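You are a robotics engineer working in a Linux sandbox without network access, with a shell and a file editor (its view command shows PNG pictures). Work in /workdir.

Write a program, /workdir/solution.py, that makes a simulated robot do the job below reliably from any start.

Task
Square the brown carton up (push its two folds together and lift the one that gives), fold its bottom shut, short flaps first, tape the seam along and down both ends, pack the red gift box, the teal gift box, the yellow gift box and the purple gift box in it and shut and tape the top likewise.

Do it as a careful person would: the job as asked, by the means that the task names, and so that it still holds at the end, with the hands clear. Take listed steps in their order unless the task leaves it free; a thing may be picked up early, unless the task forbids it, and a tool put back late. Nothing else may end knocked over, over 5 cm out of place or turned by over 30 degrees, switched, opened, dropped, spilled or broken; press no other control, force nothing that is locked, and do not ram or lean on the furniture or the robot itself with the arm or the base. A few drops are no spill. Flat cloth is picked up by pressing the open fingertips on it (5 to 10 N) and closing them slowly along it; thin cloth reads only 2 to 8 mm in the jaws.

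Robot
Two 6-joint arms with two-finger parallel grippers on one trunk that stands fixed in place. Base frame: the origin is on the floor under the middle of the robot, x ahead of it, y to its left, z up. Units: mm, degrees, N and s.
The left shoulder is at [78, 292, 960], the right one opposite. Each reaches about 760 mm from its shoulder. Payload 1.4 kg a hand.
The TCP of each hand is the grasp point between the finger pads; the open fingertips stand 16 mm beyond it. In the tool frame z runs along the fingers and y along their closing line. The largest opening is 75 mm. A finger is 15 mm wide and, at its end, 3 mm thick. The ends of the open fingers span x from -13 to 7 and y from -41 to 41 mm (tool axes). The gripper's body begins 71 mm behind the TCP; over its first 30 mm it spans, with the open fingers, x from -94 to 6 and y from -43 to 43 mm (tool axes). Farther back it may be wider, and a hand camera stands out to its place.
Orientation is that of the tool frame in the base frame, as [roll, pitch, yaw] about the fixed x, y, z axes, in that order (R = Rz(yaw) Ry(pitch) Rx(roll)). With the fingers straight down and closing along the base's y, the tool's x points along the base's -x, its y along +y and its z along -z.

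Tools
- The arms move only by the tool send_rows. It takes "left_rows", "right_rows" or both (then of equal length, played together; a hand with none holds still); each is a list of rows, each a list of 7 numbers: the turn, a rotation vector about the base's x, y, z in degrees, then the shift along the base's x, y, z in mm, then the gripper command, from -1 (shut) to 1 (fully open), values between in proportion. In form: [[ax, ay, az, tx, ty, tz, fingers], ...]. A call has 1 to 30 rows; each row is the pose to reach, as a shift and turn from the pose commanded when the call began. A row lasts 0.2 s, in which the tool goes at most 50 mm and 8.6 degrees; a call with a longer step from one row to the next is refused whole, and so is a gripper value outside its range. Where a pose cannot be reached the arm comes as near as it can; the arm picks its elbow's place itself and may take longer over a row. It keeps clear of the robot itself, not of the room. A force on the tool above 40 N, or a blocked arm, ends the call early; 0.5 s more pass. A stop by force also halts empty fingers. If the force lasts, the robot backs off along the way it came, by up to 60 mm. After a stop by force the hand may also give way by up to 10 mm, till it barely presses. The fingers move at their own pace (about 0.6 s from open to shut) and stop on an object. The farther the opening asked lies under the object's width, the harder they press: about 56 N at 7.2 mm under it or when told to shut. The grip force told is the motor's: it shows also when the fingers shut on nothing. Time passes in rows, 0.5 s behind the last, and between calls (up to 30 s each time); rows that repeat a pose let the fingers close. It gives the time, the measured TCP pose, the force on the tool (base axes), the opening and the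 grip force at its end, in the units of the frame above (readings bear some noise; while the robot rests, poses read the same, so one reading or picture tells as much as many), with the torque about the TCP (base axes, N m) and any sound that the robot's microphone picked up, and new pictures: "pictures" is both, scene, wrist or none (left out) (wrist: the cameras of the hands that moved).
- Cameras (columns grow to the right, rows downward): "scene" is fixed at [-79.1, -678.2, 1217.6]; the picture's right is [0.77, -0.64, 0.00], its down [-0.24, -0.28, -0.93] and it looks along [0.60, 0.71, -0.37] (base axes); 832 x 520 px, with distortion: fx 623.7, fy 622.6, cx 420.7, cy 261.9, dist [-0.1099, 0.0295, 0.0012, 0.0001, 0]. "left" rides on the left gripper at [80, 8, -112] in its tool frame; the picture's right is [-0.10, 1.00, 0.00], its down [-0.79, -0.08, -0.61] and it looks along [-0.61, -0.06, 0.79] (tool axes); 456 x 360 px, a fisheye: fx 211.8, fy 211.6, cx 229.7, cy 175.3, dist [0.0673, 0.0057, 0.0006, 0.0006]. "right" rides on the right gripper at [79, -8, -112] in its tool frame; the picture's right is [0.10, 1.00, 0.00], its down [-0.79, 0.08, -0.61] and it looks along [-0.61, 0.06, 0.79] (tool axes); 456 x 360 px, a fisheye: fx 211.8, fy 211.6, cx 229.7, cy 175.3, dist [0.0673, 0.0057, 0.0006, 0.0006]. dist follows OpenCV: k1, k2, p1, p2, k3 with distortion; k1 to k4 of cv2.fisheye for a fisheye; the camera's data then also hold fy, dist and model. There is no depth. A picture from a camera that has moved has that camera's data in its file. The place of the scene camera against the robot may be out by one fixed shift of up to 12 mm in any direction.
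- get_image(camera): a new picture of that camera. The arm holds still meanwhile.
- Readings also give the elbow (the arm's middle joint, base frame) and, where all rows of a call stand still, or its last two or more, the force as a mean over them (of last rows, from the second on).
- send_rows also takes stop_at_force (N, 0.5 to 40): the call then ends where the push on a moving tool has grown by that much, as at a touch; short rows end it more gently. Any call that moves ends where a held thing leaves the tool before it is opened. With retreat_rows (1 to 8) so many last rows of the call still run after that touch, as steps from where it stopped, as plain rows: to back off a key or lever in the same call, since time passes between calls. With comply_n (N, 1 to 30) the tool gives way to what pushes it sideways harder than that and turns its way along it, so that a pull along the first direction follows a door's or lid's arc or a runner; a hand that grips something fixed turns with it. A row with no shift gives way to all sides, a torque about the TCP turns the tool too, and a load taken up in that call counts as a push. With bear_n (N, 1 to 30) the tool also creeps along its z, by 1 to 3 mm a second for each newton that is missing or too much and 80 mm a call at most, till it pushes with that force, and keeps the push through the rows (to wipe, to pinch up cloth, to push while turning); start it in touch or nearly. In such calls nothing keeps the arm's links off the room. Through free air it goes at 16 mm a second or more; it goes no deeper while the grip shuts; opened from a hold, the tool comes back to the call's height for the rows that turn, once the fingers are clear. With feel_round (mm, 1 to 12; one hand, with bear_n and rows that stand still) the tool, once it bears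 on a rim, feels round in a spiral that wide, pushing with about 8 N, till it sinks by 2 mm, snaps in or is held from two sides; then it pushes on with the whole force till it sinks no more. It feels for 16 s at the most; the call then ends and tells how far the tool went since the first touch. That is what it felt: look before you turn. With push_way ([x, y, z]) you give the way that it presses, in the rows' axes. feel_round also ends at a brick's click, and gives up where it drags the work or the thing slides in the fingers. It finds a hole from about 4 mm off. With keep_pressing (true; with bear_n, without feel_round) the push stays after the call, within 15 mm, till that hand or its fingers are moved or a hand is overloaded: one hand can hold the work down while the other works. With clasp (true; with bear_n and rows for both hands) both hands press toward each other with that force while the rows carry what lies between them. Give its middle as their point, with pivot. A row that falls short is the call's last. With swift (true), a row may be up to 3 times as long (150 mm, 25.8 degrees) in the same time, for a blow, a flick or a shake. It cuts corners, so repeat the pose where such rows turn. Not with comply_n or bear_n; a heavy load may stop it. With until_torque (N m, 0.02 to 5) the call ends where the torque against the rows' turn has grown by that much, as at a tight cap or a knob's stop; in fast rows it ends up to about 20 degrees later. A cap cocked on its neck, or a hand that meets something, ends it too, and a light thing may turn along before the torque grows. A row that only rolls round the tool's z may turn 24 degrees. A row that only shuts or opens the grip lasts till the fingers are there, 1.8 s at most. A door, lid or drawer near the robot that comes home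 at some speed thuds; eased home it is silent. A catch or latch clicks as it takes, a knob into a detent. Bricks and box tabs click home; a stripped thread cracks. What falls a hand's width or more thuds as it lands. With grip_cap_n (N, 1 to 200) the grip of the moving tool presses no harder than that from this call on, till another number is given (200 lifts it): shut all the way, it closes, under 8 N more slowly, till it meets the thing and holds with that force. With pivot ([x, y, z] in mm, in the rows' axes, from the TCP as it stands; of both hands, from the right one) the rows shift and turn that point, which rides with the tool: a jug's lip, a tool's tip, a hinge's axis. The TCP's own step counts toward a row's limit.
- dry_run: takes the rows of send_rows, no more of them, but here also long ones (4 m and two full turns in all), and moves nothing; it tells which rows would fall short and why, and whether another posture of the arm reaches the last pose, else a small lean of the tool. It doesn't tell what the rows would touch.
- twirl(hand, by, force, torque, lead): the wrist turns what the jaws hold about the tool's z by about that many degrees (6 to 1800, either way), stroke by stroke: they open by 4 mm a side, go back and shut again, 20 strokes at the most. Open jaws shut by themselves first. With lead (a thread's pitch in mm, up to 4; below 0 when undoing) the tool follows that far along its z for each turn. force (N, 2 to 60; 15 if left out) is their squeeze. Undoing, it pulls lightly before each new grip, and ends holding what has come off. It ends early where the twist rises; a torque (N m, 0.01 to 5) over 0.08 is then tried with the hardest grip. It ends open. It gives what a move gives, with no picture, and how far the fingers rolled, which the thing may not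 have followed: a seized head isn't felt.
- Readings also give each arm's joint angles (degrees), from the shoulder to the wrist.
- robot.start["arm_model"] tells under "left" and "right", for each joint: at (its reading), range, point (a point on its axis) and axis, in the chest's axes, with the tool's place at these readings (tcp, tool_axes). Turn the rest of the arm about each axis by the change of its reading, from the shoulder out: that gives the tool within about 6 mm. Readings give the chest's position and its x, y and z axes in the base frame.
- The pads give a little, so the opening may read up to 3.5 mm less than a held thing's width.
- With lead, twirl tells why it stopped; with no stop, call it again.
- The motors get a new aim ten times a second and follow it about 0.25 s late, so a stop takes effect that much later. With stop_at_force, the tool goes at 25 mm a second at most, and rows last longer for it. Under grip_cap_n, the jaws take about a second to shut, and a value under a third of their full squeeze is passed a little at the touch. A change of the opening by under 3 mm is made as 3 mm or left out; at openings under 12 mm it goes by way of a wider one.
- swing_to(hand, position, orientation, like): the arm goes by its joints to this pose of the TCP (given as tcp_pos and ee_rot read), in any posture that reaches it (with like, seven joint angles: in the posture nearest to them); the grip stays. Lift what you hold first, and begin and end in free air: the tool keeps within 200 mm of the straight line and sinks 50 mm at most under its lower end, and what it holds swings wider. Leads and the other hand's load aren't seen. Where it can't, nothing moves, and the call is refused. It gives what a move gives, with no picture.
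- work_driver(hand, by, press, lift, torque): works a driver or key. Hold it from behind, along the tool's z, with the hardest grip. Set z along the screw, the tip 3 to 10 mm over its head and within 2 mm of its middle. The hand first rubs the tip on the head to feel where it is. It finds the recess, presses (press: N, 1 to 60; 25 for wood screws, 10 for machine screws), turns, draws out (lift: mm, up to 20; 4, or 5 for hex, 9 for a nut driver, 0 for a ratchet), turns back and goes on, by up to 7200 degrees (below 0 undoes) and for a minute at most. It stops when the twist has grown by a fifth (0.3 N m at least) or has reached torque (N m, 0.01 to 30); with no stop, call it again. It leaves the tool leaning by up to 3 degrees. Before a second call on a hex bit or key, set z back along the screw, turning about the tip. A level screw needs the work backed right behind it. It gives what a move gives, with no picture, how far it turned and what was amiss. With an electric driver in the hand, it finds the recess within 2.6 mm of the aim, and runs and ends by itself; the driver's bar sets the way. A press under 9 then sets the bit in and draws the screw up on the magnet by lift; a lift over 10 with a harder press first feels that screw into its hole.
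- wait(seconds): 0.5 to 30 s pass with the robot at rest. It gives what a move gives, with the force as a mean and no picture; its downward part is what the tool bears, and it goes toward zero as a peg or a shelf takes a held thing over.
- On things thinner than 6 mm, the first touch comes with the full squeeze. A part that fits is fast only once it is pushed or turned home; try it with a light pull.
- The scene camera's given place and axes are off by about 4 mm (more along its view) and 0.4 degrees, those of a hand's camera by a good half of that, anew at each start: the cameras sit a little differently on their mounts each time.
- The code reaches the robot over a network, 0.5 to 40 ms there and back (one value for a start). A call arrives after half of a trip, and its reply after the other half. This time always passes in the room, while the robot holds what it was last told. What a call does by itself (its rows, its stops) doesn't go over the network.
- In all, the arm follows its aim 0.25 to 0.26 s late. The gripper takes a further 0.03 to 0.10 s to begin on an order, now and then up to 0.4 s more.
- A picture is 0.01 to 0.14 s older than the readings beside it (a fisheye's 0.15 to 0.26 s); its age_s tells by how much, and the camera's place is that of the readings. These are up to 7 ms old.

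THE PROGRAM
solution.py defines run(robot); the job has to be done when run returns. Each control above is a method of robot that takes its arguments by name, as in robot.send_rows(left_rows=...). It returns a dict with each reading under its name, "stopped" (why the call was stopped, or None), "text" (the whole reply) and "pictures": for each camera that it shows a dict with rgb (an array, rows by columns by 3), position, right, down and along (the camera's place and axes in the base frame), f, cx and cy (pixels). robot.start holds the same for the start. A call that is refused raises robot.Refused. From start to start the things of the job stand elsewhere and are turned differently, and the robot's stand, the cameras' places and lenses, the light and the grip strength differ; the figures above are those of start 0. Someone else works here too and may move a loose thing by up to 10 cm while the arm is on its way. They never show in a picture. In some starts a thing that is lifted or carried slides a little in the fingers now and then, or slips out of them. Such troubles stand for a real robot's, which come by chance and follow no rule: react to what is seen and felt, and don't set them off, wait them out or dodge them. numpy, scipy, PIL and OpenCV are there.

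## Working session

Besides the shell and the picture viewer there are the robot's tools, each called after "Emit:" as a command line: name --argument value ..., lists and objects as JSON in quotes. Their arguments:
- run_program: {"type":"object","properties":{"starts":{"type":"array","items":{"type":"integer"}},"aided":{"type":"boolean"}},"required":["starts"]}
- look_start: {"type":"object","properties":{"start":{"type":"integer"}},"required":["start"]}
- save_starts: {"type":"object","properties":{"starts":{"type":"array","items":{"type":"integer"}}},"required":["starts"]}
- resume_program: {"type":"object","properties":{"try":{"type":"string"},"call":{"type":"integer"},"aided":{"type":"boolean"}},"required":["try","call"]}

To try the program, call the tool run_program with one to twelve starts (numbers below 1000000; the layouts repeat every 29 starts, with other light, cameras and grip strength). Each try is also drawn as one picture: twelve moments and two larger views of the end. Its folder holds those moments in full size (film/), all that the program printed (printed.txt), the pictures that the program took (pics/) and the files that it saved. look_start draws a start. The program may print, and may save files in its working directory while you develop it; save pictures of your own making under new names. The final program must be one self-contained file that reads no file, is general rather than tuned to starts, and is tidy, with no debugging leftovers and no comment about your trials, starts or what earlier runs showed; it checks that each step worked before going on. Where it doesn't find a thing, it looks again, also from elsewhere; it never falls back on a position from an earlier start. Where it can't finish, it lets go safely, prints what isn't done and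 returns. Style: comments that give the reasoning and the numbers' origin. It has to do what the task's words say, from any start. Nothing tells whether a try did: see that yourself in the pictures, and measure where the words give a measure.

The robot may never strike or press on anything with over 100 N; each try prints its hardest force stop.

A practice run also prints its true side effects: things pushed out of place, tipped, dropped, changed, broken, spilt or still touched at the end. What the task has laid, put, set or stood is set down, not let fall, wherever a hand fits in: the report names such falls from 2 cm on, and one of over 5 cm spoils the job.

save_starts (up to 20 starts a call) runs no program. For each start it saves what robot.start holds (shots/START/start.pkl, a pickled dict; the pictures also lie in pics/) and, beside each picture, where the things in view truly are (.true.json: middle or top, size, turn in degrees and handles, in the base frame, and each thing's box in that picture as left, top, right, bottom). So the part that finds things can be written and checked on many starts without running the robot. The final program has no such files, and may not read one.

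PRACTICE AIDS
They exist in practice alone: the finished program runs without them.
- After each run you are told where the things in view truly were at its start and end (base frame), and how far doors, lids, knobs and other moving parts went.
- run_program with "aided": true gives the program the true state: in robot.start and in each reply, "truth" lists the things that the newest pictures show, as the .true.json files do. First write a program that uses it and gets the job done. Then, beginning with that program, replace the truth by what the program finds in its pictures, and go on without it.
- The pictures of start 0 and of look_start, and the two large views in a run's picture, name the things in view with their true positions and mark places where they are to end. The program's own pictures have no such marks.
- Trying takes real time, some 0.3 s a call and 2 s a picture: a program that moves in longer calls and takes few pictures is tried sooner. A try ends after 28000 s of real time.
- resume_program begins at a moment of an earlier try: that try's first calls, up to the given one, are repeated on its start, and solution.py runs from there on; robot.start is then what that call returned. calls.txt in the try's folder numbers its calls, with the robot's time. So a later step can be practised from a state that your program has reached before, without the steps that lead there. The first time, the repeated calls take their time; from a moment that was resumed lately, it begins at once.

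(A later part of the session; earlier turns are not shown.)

```bash
cd /workdir; cat src/e_eyes.py
```

```text
# ---------------------------------------------------------------- finding the things

PARK = {"left": Way(np.array([250, 230, 990.0]), DOWN, 75), "right": Way(np.array([250, -110, 990.0]), DOWN, 75)}
ASIDE = {"left": Way(np.array([240, 335, 985.0]), DOWN), "right": Way(np.array([250, -360, 990.0]), DOWN)}

# Postures from which the hand's camera sees the middle of the table. They lie as far apart in
# every joint as can be, so that the pictures tell the joints' offsets apart.
SURVEY = {"left": [(59, -18, 124, 50, 118, -30), (23, 27, 87, 29, 85, -105), (21, 37, 56, 79, 84, -107), (62, 71, 29, 71, 160, -98),
                   (63, 29, 107, -8, 109, 108), (8, 25, 124, -25, 32, 104), (-6, 62, 51, 77, 15, 70), (-8, -6, 129, 34, 25, 82)],
          "right": [(-10, -12, 110, 70, 85, -20), (-34, -11, 114, 64, 69, -109), (-23, 39, 64, 76, 72, -80), (45, 42, 84, 36, 159, -99),
                    (65, 35, 72, 79, 135, -95), (51, -15, 129, 44, 115, 105), (14, 25, 102, 41, 52, 97), (-32, 44, 95, 23, 10, 104)]}
UNSEEN = [Block((700, 0, TABLE), np.eye(3), (1000, 3000, 200)), Block((800, -130, 860), np.eye(3), (330, 700, 260))]  # before the first look
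BOARDS = {"gift": (200, 200), "tape": (329, 159)}


# The shapes as pictures show them: the dark rims of flat things are lost in their shadows, and a gift's edges are rounded.

def flat_shape(x, y, yaw):
    return Carton.lying(x, y, yaw, FLAT).faces()


def gift_shape(x, y, yaw, z, tipped):
    return gift_blocks(Place(np.array([x, y, z]), yaw, tipped), GIFT - 1.4)


def gun_shape(x, y, yaw, z, _):
    """The gun's red parts: the hub's disc, as six crossed strips, and the handle."""
    origin, axes = gun_frame(Place(np.array([x, y, z]), yaw))
    hub = [Block(origin + axes @ (ROLL + [0, 1.5, 24.5]), axes @ yawed(a), (75.5, 20.2, 1)) for a in range(0, 180, 30)]
    return hub + [Block(origin + axes @ [-229, 32, -2], axes, (126, 19, 30))]


def loose_thing(name, place):
    """A gift or the gun, to be fitted."""
    shape, colour = (gun_shape, "red") if name == "gun" else (gift_shape, name)
    return Thing(shape, colour, (*place.foot[:2], place.yaw, place.foot[2], place.tipped), (15, 15, 10, 0, 0))


def place_of(thing):
    x, y, yaw, z, tipped = thing.pose.value
    return Place(np.array([x, y, z]), yaw, tipped)


def card_shape(x, y, yaw):
    """The card with the instructions: an A3 sheet that leans back."""
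    axes = yawed(yaw) @ about(1, 30)
    return [Block(np.array([x, y, TABLE + 5]) + axes[:, 2] * 148.5, axes, (3, 420, 297))]


def board_shape(name):
    return lambda x, y, yaw: [Block((x, y, ON_BOARD - 0.75), yawed(yaw), (*BOARDS[name], 1.5))]


def board_block(name, x, y, yaw):
    return Block((x, y, TABLE + 4), yawed(yaw), (*BOARDS[name], 8))


def facing(views, x, y, span, count=4):
    """The pictures that show this part of the table best."""
    spots = np.array([(x + a * span[0], y + b * span[1], TABLE + 40) for a in np.linspace(-1, 1, 7) for b in np.linspace(-1, 1, 7)])
    return sorted(views, key=lambda v: -(sample(v.usable, v.project(spots)) * v.lens["f"] ** 0.5 / norm(spots - v.position)).sum())[:count]


def locate(views, thing, tries, others=(), free=()):
    """Seeks a thing in ever wider (span, turns, step) until it is found."""
    start = thing.pose.value.copy()
    for span, turns, step in tries:
        thing.pose = Guess(start, thing.pose.spread)
        search(facing(views, *start[:2], span), thing, span, turns, step)
        refine(facing(views, *thing.pose.value[:2], (50, 50), 5), [thing], [thing.pose, *free], others)
        note('  locate', thing.colour, thing.pose.value, round(100 * thing.fit), thing.seen)  # DEV
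        if thing.found():
            return True
    return False


class Eyes:
    """Knows where the things are."""

    def __init__(self, robot, arms):
        self.robot, self.arms = robot, arms
        pictures = robot.start["pictures"]
        self.cameras = {h: Camera(pictures[h], arms[h], TOLD[h].forward(arms.reading(h))) for h in SIDE}
        self.cameras["scene"] = Camera(pictures["scene"])
        self.places = {}  # of the gun and the gifts, while they are on the table
        self.missing = set()  # those of them that have been dropped, or were not where they should be
        self.boards, self.card, self.edge = {}, [], None

    def blocks(self, but_for=None):
        loose = [(gun_blocks if name == "gun" else gift_blocks)(place) for name, place in self.places.items() if name != but_for]
        return sum(loose, [*self.boards.values(), *self.card])

    def take(self, name):
        arms, camera = self.arms, self.cameras[name]
        picture, joints = self.robot.get_image(camera=name)["pictures"][name], None
        if camera.arm:  # the picture's own pose is newer than the last readings
            position, axes = told_pose(picture)
            R = axes @ camera.axes.T
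            joints = arms.joints(name) - arms[name].offset.value + TOLD[name].inverse(position - R @ camera.position, R)[0] - arms.reading(name)
        taken(self, name, picture, joints)  # DEV
        balls = np.vstack([arms.body(h) for h in SIDE])
        return View(camera, picture, joints, balls[balls[:, 2] < ALOFT] + [0, 0, 0, 3])

    def tour(self, blocks):
        """Pictures from those of the survey's postures that the blocks leave free; the first and the last are the fixed camera's."""
        arms = self.arms
        arms.travel(PARK, blocks)
        views = [self.take(name) for name in ("scene", "right", "left")]
        for h in SIDE:
            for q in np.array(SURVEY[h], float):
                if clearance(arms.body(h, q, 75), blocks) > 10:
                    arms.travel({h: Way(*arms[h].forward(q), 75, point=ZERO), OTHER[h]: ASIDE[OTHER[h]]}, blocks)
                    views.append(self.take(h))
        arms.travel(PARK, blocks)
        return views + [self.take("scene")]

    def survey(self):
        """Calibrates arms and cameras on the flat carton, then finds everything else; returns the carton."""
        missing = ["flat carton"]
        for _ in range(3):
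            views = self.tour(ROOM + UNSEEN)
            flat = Thing(flat_shape, "brown", (480, -110, -60))
            if not any(locate([v], flat, [((150, 170), range(-88, 90, 4), 10)], free=[v.camera.error]) for v in views[:3]):
                continue
            after = Thing(flat_shape, "brown", flat.pose.value)
            refine(views[-1:], [after], [after.pose])
            if after.found() and norm(after.pose.value - flat.pose.value) < 4 or not after.sought:  # nobody has moved it meanwhile
                missing = self.study(views[:-1], flat)
                if not missing:
                    return Carton.lying(*flat.pose.value, FLAT)
        raise Trouble("not to be seen: " + ", ".join(missing))

    def study(self, views, flat):
        """Returns the names of the things that it doesn't find."""
        calibration = [g for camera in self.cameras.values() for g in camera.guesses()] + [v.stray for v in views]
        for doubt in 1, 0.3:
            for view in views[1:]:
                align(view, [flat], doubt)
            refine(views, [flat], [flat.pose, *calibration], reaches=(8, 6, 4))

        # Each search starts on the side of the table where the thing is laid out, and then widens.
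        left, right = Place(np.array([500, 150, ON_BOARD]), 0), Place(np.array([580, -480, ON_BOARD]), 0)
        things = {name: loose_thing(name, right if name == "gun" else left) for name in (*GIFTS, "gun")}
        for span, name in product([(200, 180), (200, 180), (260, 600)], GIFTS):  # the second time it is known which gift hides which
            if not things[name].found():
                others = [b for other in GIFTS if other != name and things[other].fit > 0.25 for b in things[other].blocks()]
                things[name] = loose_thing(name, left)
                locate(views, things[name], [(span, range(0, 90, 18), 7)], others)
        locate(views, things["gun"], [((180, 150), range(-24, 25, 6), 8), ((260, 300), range(-180, 180, 8), 8)])
        if not all(t.found() for t in things.values()):
            return [name for name, t in things.items() if not t.found()]
        x, y, yaw = things["gun"].pose.value[:3]
        things["tape"] = Thing(board_shape("tape"), "brown", (x - 36 * cosd(yaw), y - 36 * sind(yaw), yaw))
        things["gift"] = Thing(board_shape("gift"), "brown", (*np.mean([things[name].pose.value[:2] for name in GIFTS], 0), 0))
        things["card"] = Thing(card_shape, "white", (780, -130, 0))
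        gun = gun_blocks(place_of(things["gun"]))
        tall = gun + [b for name in GIFTS for b in things[name].blocks()]
        locate(views, things["tape"], [((40, 40), range(-12, 13, 4), 8), ((130, 130), range(-32, 33, 4), 8)], tall)
        locate(views, things["gift"], [((60, 60), range(0, 90, 5), 8), ((160, 160), range(0, 90, 5), 8)], tall)
        locate(views, things["card"], [((170, 240), range(-24, 25, 4), 12)], tall)

        sharp = [flat] + [things[name] for name in (*GIFTS, *BOARDS)]
        refine(views, sharp, [t.pose for t in sharp] + calibration, gun, (5, 3, 3))
        refine(views, [things["gun"]], [things["gun"].pose], reaches=(4, 3))
        self.places = {name: place_of(things[name]) for name in (*GIFTS, "gun")}
        self.boards = {name: board_block(name, *things[name].pose.value) for name in BOARDS}
        self.card = things["card"].blocks()
        self.edge = self.table_edge(views, flat)
        report(self, views, flat, things)  # DEV
        return []

    def table_edge(self, views, flat):
        """The front edge runs along y, where the table's grey ends most sharply."""
        x, y = np.meshgrid(np.arange(520, 180, -4.0), np.arange(-700, 380, 8.0), indexing="ij")
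        spots = np.stack([x, y, np.full_like(x, TABLE)], -1)
        bare = clearance(dots(spots)[:, :, None], self.blocks() + flat.blocks()) > 12
        weights = [sample(v.usable, v.project(spots)) * bare for v in views]
        grey = sum(w * sample(v.colour("grey"), v.project(spots)) for v, w in zip(views, weights)).sum(1) / (sum(weights).sum(1) + 1e-6)
        return x[np.convolve(grey, [-1] * 4 + [1] * 4, "valid").argmax() + 4, 0] + 2

    def ground(self, place):
        """The place at the height of what is under it."""
        x, y, _ = place.foot
        return place._replace(foot=np.array([x, y, ON_BOARD if clearance(np.array([(x, y, TABLE + 4, 0)]), self.boards.values()) < 0 else TABLE]))

    def carton_thing(self, box, spread):
        return Thing(lambda *pose: box.posed(*pose).faces(), "brown", box.pose(), spread)

    def find_carton(self, views, guesses):
        """The guess that fits best, put where the pictures show it; the first guess is the likeliest."""
        best = (0, None)
        for attempt in ((28, 28), range(-9, 10, 3), 7), ((150, 150), range(-88, 90, 6), 10):
            for k, guess in enumerate(guesses):
                thing = self.carton_thing(guess, (15, 15, 8, *guess.looseness()))
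                locate(views, thing, [attempt], self.blocks(), [v.stray for v in views])
                best = max(best, (thing.fit * (thing.seen > 40) - 0.04 * (k > 0), guess.posed(*thing.pose.value)), key=lambda b: b[0])
            if best[0] > 0.7:
                break
        seen(self, best, views)  # DEV
        return best[1] if best[0] > 0.5 else None

    def find_loose(self, views, name, box):
        """Whether a gift or the gun is in its place or is found near it. What is hidden is taken to be there still."""
        place, others = self.places[name], box.blocks() + self.blocks(name)
        thing = loose_thing(name, place)
        refine(views, [thing], [thing.pose], others, (4, 3))
        note('check', name, thing.pose.value - thing.pose.mean, round(100 * thing.fit), thing.seen)  # DEV
        if name not in self.missing and (thing.found() or thing.sought < 25):
            return True
        things = [loose_thing(name, place._replace(tipped=tipped)) for tipped in ((0,) if name == "gun" else (0, 90))]
        for thing, turns in zip(things, (range(-90, 91, 6) if name == "gun" else range(-45, 45, 15), range(-90, 90, 15))):
            if locate(views, thing, [((150, 150), turns, 6)], others):
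                thing.pose.value[3] = thing.pose.mean[3] = self.ground(place_of(thing)).foot[2]
                refine(views, [thing], [thing.pose], others, (6, 3))
        best = max(things, key=lambda t: t.found() * (t.fit - 0.1 * (t is not things[0])))
        note('FOUND', name, best.pose.value, round(100 * best.fit), best.seen)  # DEV
        if best.found():
            self.places[name] = place_of(best)
            self.missing.discard(name)
        return best.found()

    def look(self, guesses):
        """Finds the carton and sees to the other things, from where the hands are or else from all round."""
        self.views = [self.take(name) for name in ("scene", "right", "left")]
        box = self.find_carton(self.views, guesses)
        if box and all([self.find_loose(self.views, name, box) for name in self.places]):
            return box
        views = self.tour(ROOM + UNSEEN + self.blocks() + [b for guess in ([box] if box else guesses) for b in guess.blocks()])
        box = box or self.find_carton(views, guesses)
        if not box:
            raise Trouble("the carton is not to be seen")
        for name in self.places:
            if not self.find_loose(views, name, box) and name in self.missing:
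                raise Trouble(f"not to be seen: {name}")
        return box

    def close_look(self, h, name, box):
        """The place of a gift or the gun as the hand over it sees it."""
        thing = loose_thing(name, self.places[name])
        refine([self.take(h)], [thing], [thing.pose], box.blocks() + self.blocks(name))
        note('close', name, thing.pose.value - thing.pose.mean, round(100 * thing.fit), thing.seen, thing.sought)  # DEV
        draw(f'close{CALL[0]}.png', 1, 1.5)  # DEV
        if thing.sought > 15:
            if thing.fit < 0.4 or norm(thing.pose.value - thing.pose.mean) > 18:
                self.missing.add(name)
                raise Trouble(f"not where it was: {name}")
            self.places[name] = place_of(thing)
        return self.places[name]

    def sight(self, hands, box):
        """A close look at the carton, which corrects these hands' places against it."""
        views = [self.take(h) for h in hands]
        for view in views:
            view.stray.spread[:] = np.repeat([0.25, 3.5], 3)
        thing = self.carton_thing(box, (0, 0, 0.5, *np.divide(box.looseness(), 4)))
        refine(views, [thing], [thing.pose] + [v.stray for v in views], self.blocks(), (8, 5, 3))
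        note('sight', *[v.stray.value[3:] for v in views], round(100 * thing.fit), thing.seen)  # DEV
        draw(f'sight{CALL[0]}.png', len(views), 1.5)  # DEV
        if thing.sought > 30 and thing.fit < 0.5:
            raise Trouble("the carton is not where it was")
        for h, view in zip(hands, views):
            self.arms.nudge[h] = view.stray.value[3:]

    def sees_inside(self, h, name, box):
        """Whether this hand's camera sees the gift's colour through the carton's opening."""
        view = self.take(h)
        uv = view.project(np.array([box.point(u, n, -12) for u in range(-105, 106, 6) for n in range(-72, 73, 6)]))
        area = 36 * (sample(view.colour(name), uv) * sample(view.usable, uv)).sum()
        note('inside', name, area)  # DEV
        return area > 200

    def bare_spots(self, box):
        """How many spots on the seam and the end walls the last look shows without tape, which is more orange than the card beside it."""
        bare = 0
        for u, a, normal in [(u, 6, Z) for u in range(-96, 97, 32)] + [(s * 113.5, -22, s * box.U) for s in (-1, 1)]:
            spots = np.array([[box.point(u, n, a) for n in across] for across in ((-10, 10), (-50, 50))])
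            excess = []
            for view in self.views:
                uv = view.project(spots)
                if unit(view.position - spots[0, 0]) @ normal > 0.25 and sample(view.usable, uv).min() > 0.9:
                    seam, beside = sample(view.chroma, uv).mean(1)
                    excess.append(seam / beside)
            note('tape', u, a, excess)  # DEV
            bare += max(excess, default=2) < 1.15
        return bare
```

```bash
cd /workdir; sed -n 1,400p src/f_steps.py
```

```text
# ---------------------------------------------------------------- the job

TRIES = 8

# The right hand while it lifts the fold, in the flat carton's frame: the pad of its outer finger is the ramp.
RAMP_AT = -60  # along the fold: at the wall's near end, away from the gun's roll
RAMP_POINT, RAMP_CLEAR = np.array([0, -37.5, 16]), (250, RAMP_AT - 10, 145)
RAMP_START, RAMP_END = frame((-0.65, 0.2, -1), -Y), frame((-0.68, 0.21, -0.7), np.array([-0.14, -0.98, -0.15]))


def lifting(corner):
    """The ramp's place under the right wall, and the hand's orientation."""
    R = turn(rotvec(RAMP_END @ RAMP_START.T) * np.clip((corner - 15) / 45, 0, 1)) @ RAMP_START
    return np.array([110 + 142 * cosd(corner), RAMP_AT, 142 * sind(corner) - 4 * cosd(corner)]), R


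STUCK_SHUT = 4.5  # at a smaller corner angle, no finger fits between the layers
SLIDING = 0.35  # friction of the carton on the table
PIN_AT, AJAR = 18, 34  # the left hand's place along the ledge, and the corner angle of the first lift
FLAT_MIDDLE = np.array([75, 0, 0])
FLAT_RIM = [(u, v, 0) for u in np.linspace(-113, 263, 15) for v in np.linspace(-127, 127, 11) if abs(u - 75) > 180 or abs(v) > 120]

# Ways to pinch a flap, in its frame (along the hinge, normal, toward the edge).
PINCHES = np.array([frame((sind(a), 0, -cosd(a)), s * X) for a in range(-60, 61, 5) for s in (1, -1)])
PINCH_AT = 57  # from the hinge: the pads lie wholly on the flap

# What the jaws read on a thing, and the force of the grip.
ON_FLAP, ON_HANDLE, ON_GIFT = ((1.5, 15), 25), ((17, 28), 200), ((47, 58), 30)

CREASE = 260  # N mm that bend a short flap's crease
PUSH_AT = 57  # from a short flap's hinge
# Ways to pinch a long flap's left end, and where (along the hinge, and from it).
END_PINCHES, END_AT = np.array([frame((cosd(a), 0, -sind(a)), -Z) for a in range(-15, 41, 5)]), (-102, 63)
FOLDED = 82, 78, 74, 70  # at the first, the lower finger meets the end wall's rim
LOCKING = 36  # from here on, a long flap keeps the short ones down
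SPRUNG = 0.6  # the share of its bend that a crease keeps


def gun_grip(lean, side, x):
    """The hand on the gun's handle, in the gun's frame; side 1 has its camera toward the nose."""
    return np.array([x, 33, -6.0]), frame((sind(lean), 0, -cosd(lean)), side * X)


WORKING_GRIP = gun_grip(12, 1, -188)
ON_WALL, ON_TOP = 113.5 + ROLLER, 5.8 + ROLLER  # the roller's middle when it touches the carton


def on_gun(gun, grip):
    origin, axes = gun_frame(gun)
    return Way(origin + axes @ grip[0], axes @ grip[1], point=ZERO)


# The gifts go into the left end, so that the right flap can be bent in past square beside them.
# (u, n, and the way in which the gift is tilted: the fingers thicken upward and must miss the flaps)
SLOTS = [(-76, 40, (0, -14)), (-4, 40, (0, -14)), (-75, -38, (14, 0)), (-1, -38, (0, 0))]
GIFT_GRIP = GIFT[2] - 10  # the TCP over the gift's foot
GIFT_BALLS = np.array([(0, 0, z, 38) for z in (30, 46)], float)
OVER_GIFTS = 95
LEANS, ASLANT = range(-24, 49, 6), (-54, -48, -42, 42, 48, 54)  # about the closing line, toward the camera


def slot_path(box, slot):
    """Poses of a gift from over the rim down to the floor.

    It enters nearer to the middle, and tilted toward the robot: so high, the hand can't point down."""
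    u, n, tilt = slot
    tilt, entry = box.axes @ [*tilt, 0], -18 * box.N
    edge, up = tilt / max(norm(tilt), 1) * GIFT[0] / 2, Z * GIFT[2] / 2
    centre = box.point(u, n, -2 * HALF_HEIGHT[SHORT] + BOARD / 2) + edge + turn(np.cross(Z, tilt)) @ (up - edge)
    inward = box.axes @ [12 * (u < -50), -12 * np.sign(n), 0]
    turns = [turn(np.cross(Z, between(tilt, entry, f))) for f in (1, 0.55, 0.2, 0, 0)]
    return [(centre + height * Z + share * inward - T @ up, T @ box.axes) for T, height, share in zip(turns, (205, 140, 95, 55, 0), (1, 1, 0.3, 0, 0))]


def on_gift(pose, grip, opening=None):
    foot, axes = pose
    return Way(foot + axes[:, 2] * GIFT_GRIP, axes @ grip, opening, point=ZERO)


def gift_grips(arm, poses, blocks, opening=75, leans=LEANS):
    """Ranking of the grips, in the gift's frame, that can follow its poses."""
    stops = [Stop(foot + axes[:, 2] * GIFT_GRIP, axes, blocks) for foot, axes in poses]
    return merged({lean: arm.rank(stops, lambda G: np.full(len(G), abs(lean) / 12), among=yawed(np.arange(4) * 90) @ DOWN @ about(1, -lean),
                              point=ZERO, opening=opening) for lean in leans})


def apart(p, yaw, q, other_yaw):
    """How much two places differ, with a degree counting as 3 mm."""
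    return max(norm(p[:2] - q[:2]), 3 * abs(wrap(yaw - other_yaw)))


def flap_frame(box, sign, u, fold, out=PINCH_AT):
    hinge, outward, _ = box.flap(LONG, sign, fold)
    return hinge + box.U * u + outward * out, np.array([box.U, np.cross(outward, box.U), outward]).T


class Job:
    def __init__(self, robot):
        self.arms = Arms(robot)
        self.eyes = Eyes(robot, self.arms)
        self.box = None  # the carton as last seen, or as a step should have left it
        self.maybe = []  # what else may have become of it in that step
        self.berth = None  # where it is to stand
        self.moves = 0  # how often it has been moved back there
        self.strips = 0  # seams taped
        self.tied = False  # whether the tape joins the gun to the carton
        self.filled = {}  # {gift: slot}
        self.carried = {}  # {hand: (name, the place it came from, grip)}
        self.home = None  # where the gun lay before it was touched

    # -------- what comes next

    def to_do(self):
        """The steps that the pictures and the touch don't yet show as done, in their order: [(what, how)]."""
        box, taped = self.box, self.strips > 0
        braced = taped or min(box.flaps[:2]) > 75  # it can't be sheared any more
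        near, far = (fold > 35 for fold in box.flaps[2:])  # then the two fingertips that hold them for the tape reach round both edges
        astray = box.upright and self.strips < 2 and self.moves < 3 and apart(box.centre, box.yaw, self.berth.centre, self.berth.yaw) > 30
        gun = self.eyes.places.get("gun")
        steps = [("open the flat carton", self.open_up, taped or box.upright or box.corner > 45),
                 ("stand it on its end", self.stand_up, taped or box.upright),
                 ("square it up", self.pull_square, braced or box.corner > 84 and not astray),
                 ("move it back to its place", self.move_back, not astray),
                 ("fold the bottom's short flaps", self.fold_bottom_short, braced),
                 ("fold the bottom's far flap", partial(self.fold_long, 1), taped or far),
                 ("fold the bottom's near flap", partial(self.fold_long, -1), taped or near),
                 ("tape the bottom", self.tape, taped),
                 ("tip the carton over", self.tip_over, box.sealed),
                 ("stand it on its bottom", self.stand_up, box.sealed and box.upright),
                 *[(f"pack the {name} gift box", partial(self.pack, name), name in self.filled) for name in GIFTS],
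                 ("fold the top's short flaps", self.fold_top, box.sealed and (far or min(box.flaps[:2]) > 75)),
                 ("fold the top's far flap", partial(self.fold_long, 1), box.sealed and far),
                 ("fold the top's near flap", partial(self.fold_long, -1), box.sealed and near),
                 ("tape the top", self.tape, self.strips > 1),
                 ("put the tape gun back", self.return_gun, not self.home or gun and apart(*gun[:2], *self.home[:2]) < 25)]
        return [(what, how) for what, how, done in steps if not done]

    def attempt(self, step):
        self.maybe = []
        try:
            step()
        except Trouble as trouble:
            print("Trouble:", trouble)
            note('TROUBLE', trouble); self.eyes.peek('scene', 'right', 'left')  # DEV
            self.let_go()
        self.look()

    def let_go(self):
        """After trouble: stop pushing, back off, and put back what the hands still carry."""
        for last in False, False, True:
            try:
                return self.come_away()
            except Trouble as trouble:
                print("Trouble:", trouble)
                note('TROUBLE', trouble)  # DEV
                if last:
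                    raise

    def come_away(self):
        arms = self.arms
        for h in [h for h in self.carried if arms.lost(h)]:
            name, place, _ = self.carried.pop(h)
            below = arms.pose(h)[0] + arms.pose(h)[1] @ arms.held[h].centre
            self.eyes.places[name] = self.eyes.ground(place._replace(foot=below))
            self.eyes.missing.add(name)
            arms.held[h] = NOTHING
        arms.relax()
        arms.go({h: Way(*arms.pose(h), point=ZERO) for h in SIDE})
        gripping = [h for h in SIDE if h not in self.carried and arms.opening[h] == 0 and arms.width(h) > 1.5]
        if gripping:
            arms.go({h: arms.way[h]._replace(opening=min(arms.width(h) + 28, 75)) for h in gripping}, dwell=3)
        for h in SIDE:
            arms.back_off(h, self.around() + self.box.blocks(), 20 if self.box.upright else 55)
        if self.tied and self.carried:
            self.tied = False  # it is tried only once
            over = [self.gun(u, ON_TOP + 30, tilt) for u, tilt in ((self.box.local(arms.pose("right")[0])[0], 10), (-60, 40))]
            arms.go({"right": over + [self.gun(-ON_WALL - 10, a, self.far_lean()) for a in (ON_TOP + 10, -50)]})
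            self.cut()
        self.tied = False
        arms.rise([box.hull(FLAP + 8) for box in (self.box, *self.maybe)])  # the flaps may stand anyhow
        for h, (name, place, grip) in list(self.carried.items()):
            self.put_gun() if name == "gun" else self.set_down(h, place, grip)

    def give_up(self):
        """Leaves the gun where it lay and the hands clear, as far as that can be done."""
        for step in self.let_go, self.return_gun, partial(self.travel, **PARK):
            try:
                step()
            except (Trouble, self.arms.robot.Refused) as trouble:
                print("Trouble:", trouble)

    # -------- getting about

    def around(self):
        return ROOM + self.eyes.blocks()

    def travel(self, pace=42, **goals):
        self.arms.travel(goals, self.around() + (self.box.blocks() if self.box.upright else [self.box.hull()]), pace)

    def approach(self, pace=42, **goals):
        """Travel to the carton, and make sure from there that it is where the hands expect it."""
        self.travel(pace, **goals)
        self.eyes.sight(list(goals), self.box)

    def look(self):
        """With both hands out of the way, see where the carton has got to."""
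        self.travel(**PARK)
        self.box = self.eyes.look([self.box, *self.maybe])

    def spot(self, length, width, yaw, wish, room=12, overhang=15):
        """The free place nearest to `wish` for a footprint of this size."""
        x, y = np.meshgrid(np.arange(330, 640, 5.0), np.arange(-330, 20, 5.0))
        centres = np.c_[x.ravel(), y.ravel(), np.full(x.size, TABLE + 4)]
        k = np.linspace(-0.5, 0.5, 9)
        rim = np.array([(a * length, b * width, 0) for a in k for b in k if max(abs(a), abs(b)) == 0.5]) @ yawed(yaw).T
        points = centres[:, None] + rim
        free = floor_room(points, self.eyes.blocks())
        cost = norm(centres[:, :2] - wish) + 5 * shortfall(free, room) + 2 * shortfall(points[..., 0].min(1), self.eyes.edge - overhang)
        note('spot', centres[cost.argmin()], free[cost.argmin()])  # DEV
        return centres[cost.argmin(), :2]

    def work_spot(self, sealed):
        """(x, y, yaw) at which both arms reach round the standing carton, with room for the gun at its left end.

        Sealed, it stands lower: farther out, the gun and the left wrist then clear the robot's plate."""
        x, yaw = (490, -54) if sealed else (450, -50)
        U = yawed(yaw)[:2, 0]
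        return *(self.spot(227 + 24, 157, yaw, np.array([x, -145]) - 12 * U, overhang=55) + 12 * U), yaw

    # -------- squaring

    def lie_cost(self, x, y, yaw):
        """How badly a place suits for squaring, for arrays of places of the flat carton: 0 is good."""
        axes, origin = yawed(yaw), np.stack([x, y, np.full_like(x, TABLE + BOARD)], -1)
        spots = lambda points: origin[:, None] + np.array(points, float) @ np.swapaxes(axes, 1, 2)
        arm = self.arms["right"]
        reach = lambda p, R: arm.inverse(spots([p])[:, 0] - axes @ R @ RAMP_POINT, axes @ R)
        cost = shortfall(reach(*lifting(50))[1], 14) + shortfall(reach(RAMP_CLEAR, RAMP_START)[1], 6)
        cost += shortfall(clearance(arm.body(reach((268, RAMP_AT, 0), RAMP_START)[0], 75)[:, TIPS:], self.around()[1:]), 14)
        cost += shortfall(spots([(0, -125, 0)])[:, 0, 0], 348)  # nearer, the left hand is cramped by the robot's plate
        cost += 3 * shortfall(floor_room(spots(FLAT_RIM + [(280, RAMP_AT + v, 0) for v in (-15, 15)]), self.eyes.blocks()), 8)
        cost += shortfall(clearance(dots(spots([(-110, v, 70) for v in range(-120, 121, 20)])), self.eyes.blocks()), 45) / 8
        return cost + shortfall(spots([(u, -127, 0) for u in (0, 260)])[..., 0].min(1), self.eyes.edge + 5) / 4

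    def shift_flat(self):
        """Slide the flat carton to where both hands can work on it; returns False if it lies well enough."""
        arms, flat = self.arms, self.box
        grid = np.meshgrid(np.arange(440, 561, 10.0), np.arange(-210, -29, 5.0), np.arange(-108, -73, 4.0))
        places = np.vstack([flat.pose()[:3], np.stack(grid, -1).reshape(-1, 3)])
        bad = self.lie_cost(*places.T)
        k = np.argmin(bad + norm((places - places[0]) * [1, 1, 2]) / 8)
        note('lie', bad[0], bad[k], places[k])  # DEV
        if bad[0] < bad[k] + (40 if flat.corner < STUCK_SHUT else 400) or flat.corner > 20:  # pressing on it shuts it again
            return False

        def on_it(points, f, bow):
            """Where these points of the carton are on its way, which bows out to miss the boards."""
            first, last = (np.array([x, y, TABLE + BOARD]) + yawed(yaw) @ FLAT_MIDDLE for x, y, yaw in places[[0, k]])
            return between(first, last, f) + 4 * f * (1 - f) * bow + (points - FLAT_MIDDLE) @ yawed(between(*places[[0, k], 2], f)).T

        bow = min((np.array([x, y, 0]) for x in (-30, 0, 30) for y in range(-60, 61, 15)), key=lambda bow: norm(bow) / 5
                  + shortfall(floor_room(np.array([on_it(FLAT_RIM, f, bow) for f in (0.2, 0.4, 0.6, 0.8)]), self.eyes.blocks()), 6).sum())

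        # Two fingertips press on it, far enough apart to turn it: their pads hold better than the table does.
        tip = lambda h, f: on_it(FLAT_MIDDLE + [SIDE[h] * 145, -70, 2 * BOARD], f, bow)
        chosen, _ = choose_both(**{h: arms[h].rank([Stop(tip(h, f) + z * Z, blocks=self.around()) for f in (0, 0.5, 1) for z in (0, 40)],
                                                   lambda G: angle(G[..., 2], -Z) ** 2 / 10) for h in SIDE})

        def ways(f, up=0, press=0, drag=0.0):
            return {h: Way(tip(h, f) + up * Z, chosen[h], 0, press * (drag * unit(tip(h, f + 0.01) - tip(h, f)) - Z)) for h in SIDE}

        self.approach(**ways(0, 45))
        self.maybe = [Carton.lying(*places[k], FLAT)]
        arms.settle(ways(0, 14))
        arms.go(together([ways(0, press=2), ways(0, press=6)]), pace=6)
        arms.go(together([ways(f, press=6, drag=SLIDING) for f in np.linspace(0, 1, 7)]), pace=8, learn=0.8, free=dict.fromkeys(SIDE, Z), slack=35)
        arms.go(ways(1, press=6, drag=SLIDING), pace=8)
        arms.relax()
        arms.go(together([{h: w._replace(at=arms.at(h)) for h, w in ways(1).items()}, ways(1, 50)]), pace=12)
        self.box = self.maybe[0]
        return True

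    def open_up(self):
        """Push the right fold toward the left one and lift it, while the left hand keeps the lower layer down.

        The lower layer shows only as a ledge of 4 mm. Only a steep finger holds on that, and a steep
        hand is in the rising flaps' way: so the first time the carton is opened only a little, and
        the second time the gap that it has kept lets a slanting finger in."""
        for _ in range(3):
            if not self.shift_flat():
                break
            self.look()
        arms, flat, ajar = self.arms, self.box, self.box.corner > STUCK_SHUT
        U, V = flat.U, -flat.A
        axes, origin = np.array([U, V, Z]).T, flat.wall(LONG, -1)[0] + Z * BOARD / 2
        at = lambda u, v, z: origin + axes @ [u, v, z]
        opened = lambda corner: Carton.lying(*(origin + 4 * V)[:2], flat.yaw, corner)
        swept = lambda c: np.array([(*at(-110 + r * cosd(c), v, r * sind(c)), 4) for r in range(30, 151, 20) for v in range(-120, 121, 30)])
        most = max([c for c in range(90, 121, 2) if clearance(swept(c), self.eyes.blocks()) > 12] + [90]) + 3
        lean, inmost, above, strict, out = (45, -116, 6, 0.06, (-150, 150)) if ajar else (24, -124, 4, 1, (-142, 50))

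        def ramp(u, z, force=ZERO):
            return Way(at(u, RAMP_AT, z), axes @ RAMP_START, 75, force, RAMP_POINT)

        def lift(corner, force=1.5):
            p, R = lifting(corner)
            deeper = 7 * ajar * np.clip((70 - corner) / 30, 0, 1) * (U * cosd(corner) + Z * sind(corner))  # the carton may slide away a little
            return Way(at(*p) - deeper, axes @ R, 75, force * (Z * cosd(corner) - U * sind(corner)), RAMP_POINT)

        def unlike(G):
            slant = np.degrees(np.arctan2(G[..., 2] @ V, -G[..., 2, 2]))
            return strict * ((slant - lean) ** 2 / 4 + 150 * (G[..., 1] @ U) ** 2) + 8 * (G[..., 2] @ U) ** 2

        for widest in range(most, 92, -8) if ajar else [AJAR]:  # as wide as the two hands leave each other room for
            sweep = Block(at(40, 0, 0), axes, (540, 254, 300 * sind(min(widest, 90)) + 7))
            passing = np.concatenate([arms.body("right", arms.solve("right", lift(c))[0], 75) for c in np.linspace(widest / 2, widest, 4)])
            stops = [Stop(at(PIN_AT, v, z), blocks=self.around(), near=[sweep]) for v, z in ((inmost, 0), (-148, 0), (-142, 50), out)]
            R, room = arms["left"].choose(stops, unlike, want=6, other=passing)
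            if room > -2:
                break
        note('widest', widest)  # DEV
        if room < -7:
            raise Trouble("the left hand finds no room to hold the lower layer")

        def pin(v, z, force=0):
            return Way(at(PIN_AT, v, z), R, 0, force * (0.2 * V - Z))

        self.approach(left=pin(-142, 50), right=ramp(272, 60))
        self.maybe = [opened(corner) for corner in (FLAT, 7, 20, 45, 65)]
        arms.settle({"left": pin(-142, 30), "right": ramp(272, 40)})
        if not ajar:  # the upper layer's top tells the fingertip's true height
            top = (110 + PIN_AT) * sind(FLAT) + BOARD
            arms.go({"left": pin(-110, top + 12), "right": ramp(272, 8)}, pace=10, learn=0.8)
            arms.go({"left": pin(-110, top, 3)}, pace=5, dwell=2)
            arms.nudge["left"] = arms.nudge["left"] + Z * (at(0, 0, top) - arms.at("left"))[2]
            note('touch', arms.nudge["left"])  # DEV
            arms.go({"left": [pin(-112, top + 10), pin(-148, top + 8)]}, pace=10)
        arms.go({"left": pin(-148, 5), "right": ramp(272, 8)}, pace=10, learn=0.8)

        # Friction holds the hand off by millimetres, by the way it comes: so it takes a run-up until that ends at the right height.
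        for _ in range(4):
            arms.go({"left": [pin(-148, above), pin(-135, above)], "right": [ramp(272, 0, -2 * Z)] * 2}, pace=5, learn=0.8, free={"right": Z})
            if abs(arms.at("left")[2] - origin[2] - above) < 1.5:
                break
        arms.go({"left": pin(inmost, above)}, pace=4)  # against the upper flap's edge, which pushes the carton a little
        arms.go({"left": [pin(inmost + 3, 0, force) for force in (1, 4, 9)]}, pace=4)
        height = arms.at("left")[2] - origin[2]
        note('ledge', height)  # DEV
        if not ajar and not -2 < height < 5:  # the table is 3.5 mm lower, the upper layer 8 mm higher
            raise Trouble("the left fingertip has missed the lower layer")

        arms.go({"right": ramp(245, 0, -1.5 * Z) if ajar else ramp(252, 0, -1.5 * Z - 4 * U)}, pace=4)
        arms.go({"right": [lift(c) for c in np.linspace(0, AJAR, 4)]}, pace=8, learn=0.8, slack=30)
        if ajar:
            arms.go({"right": [lift(c) for c in np.linspace(AJAR, widest, 10)]}, pace=12)
            arms.wait(9)  # a crease keeps more of its bend when it is held
            self.eyes.peek()  # DEV
            arms.go({"right": [lift(c, 0) for c in np.linspace(widest, 45, 7)]})
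            away = [lift(45, 0), ramp(0, 0)._replace(at=at(*RAMP_CLEAR))]
        else:
            arms.go({"right": lift(AJAR)}, dwell=25)
            self.eyes.peek()  # DEV
            arms.go({"right": [lift(c, 0) for c in np.linspace(AJAR, 3, 4)]}, pace=12)
            away = [ramp(274, 10), ramp(274, 60)]
        arms.relax()
        arms.go({"left": [pin(inmost, 2), pin(-146, 8), pin(*out)], "right": away[:1] + away})
        self.box = opened(0.58 * widest if ajar else 12)

    def stand_up(self):
        """Pinch the upper flap of the lying carton and turn it onto its far end, at the work place.

        The hand cannot lie level so near the robot: it comes down at the pitch `first`, and turns
        less than the carton does. The flap's crease takes up the difference."""
        arms, box = self.arms, self.box
        goal = self.berth = Carton.standing(*self.work_spot(box.sealed), box.corner, box.sealed)
        depth, half = goal.centre[2] - TABLE, box.centre[2] - TABLE
        steepest, free = 76, 66  # from `free` on, the carton stands on its far edge and drops onto its end

        def held(t, u, first):
            f = min(t / free, 1)
            U, ahead, _ = yawed(between(box.yaw, goal.yaw, ease(f))).T
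            edge = between(box.centre - box.A * depth - Z * half, goal.centre - goal.N * half - Z * depth, ease(f))
            lift = 10 * np.sqrt(abs(np.sin(np.pi * f))) - 3 * (t > free)
            centre = edge + turn(-U * t) @ (Z * half - ahead * depth) + Z * lift
            return flap_frame(box.but(centre=centre, U=U, A=turn(-U * t) @ -ahead), 1, u, t - between(first, steepest, f))

        def around_edge(u, first):
            """Where the open jaws have the flap, which is still level, between them."""
            p, F = held(0, u, first)
            return flap_frame(box, 1, u, 0)[0] + (FLAP - PINCH_AT) * (box.A - F[:, 2]) + 17 * np.tan(np.radians(first)) * unit(Z - F[:, 2] * F[2, 2])

        options = []
        for u, first in ((u, first) for u in (-50, -25, 0, 25) for first in (18, 26, 35)):
            frames = [held(t, u, first) for t in (0, 20, 40, 60, 75, 90)]
            stops = [Stop(p, F @ frames[0][1].T, self.around()) for p, F in frames]
            stops += [Stop(around_edge(u, first) + d * frames[0][1][:, 2], np.eye(3), self.around() + box.blocks((1, LONG, 1))) for d in (0, 50)]
            stops += [stops[5]._replace(at=stops[5].at + z * Z, blocks=goal.blocks((1, LONG, 1))) for z in (0, 50)]
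            best = arms["right"].rank(stops, lambda G: (G[..., 2] @ box.U) ** 2 * 6, among=frames[0][1] @ PINCHES, point=ZERO, opening=46)
            balance = u + 75 * cosd(box.corner)  # how far the pinch is from above the carton's middle
            options.append((best.cost[0] + abs(balance) / 15 + first / 8, best.room[0], u, first, frames[0][1].T @ best.R[0]))
```

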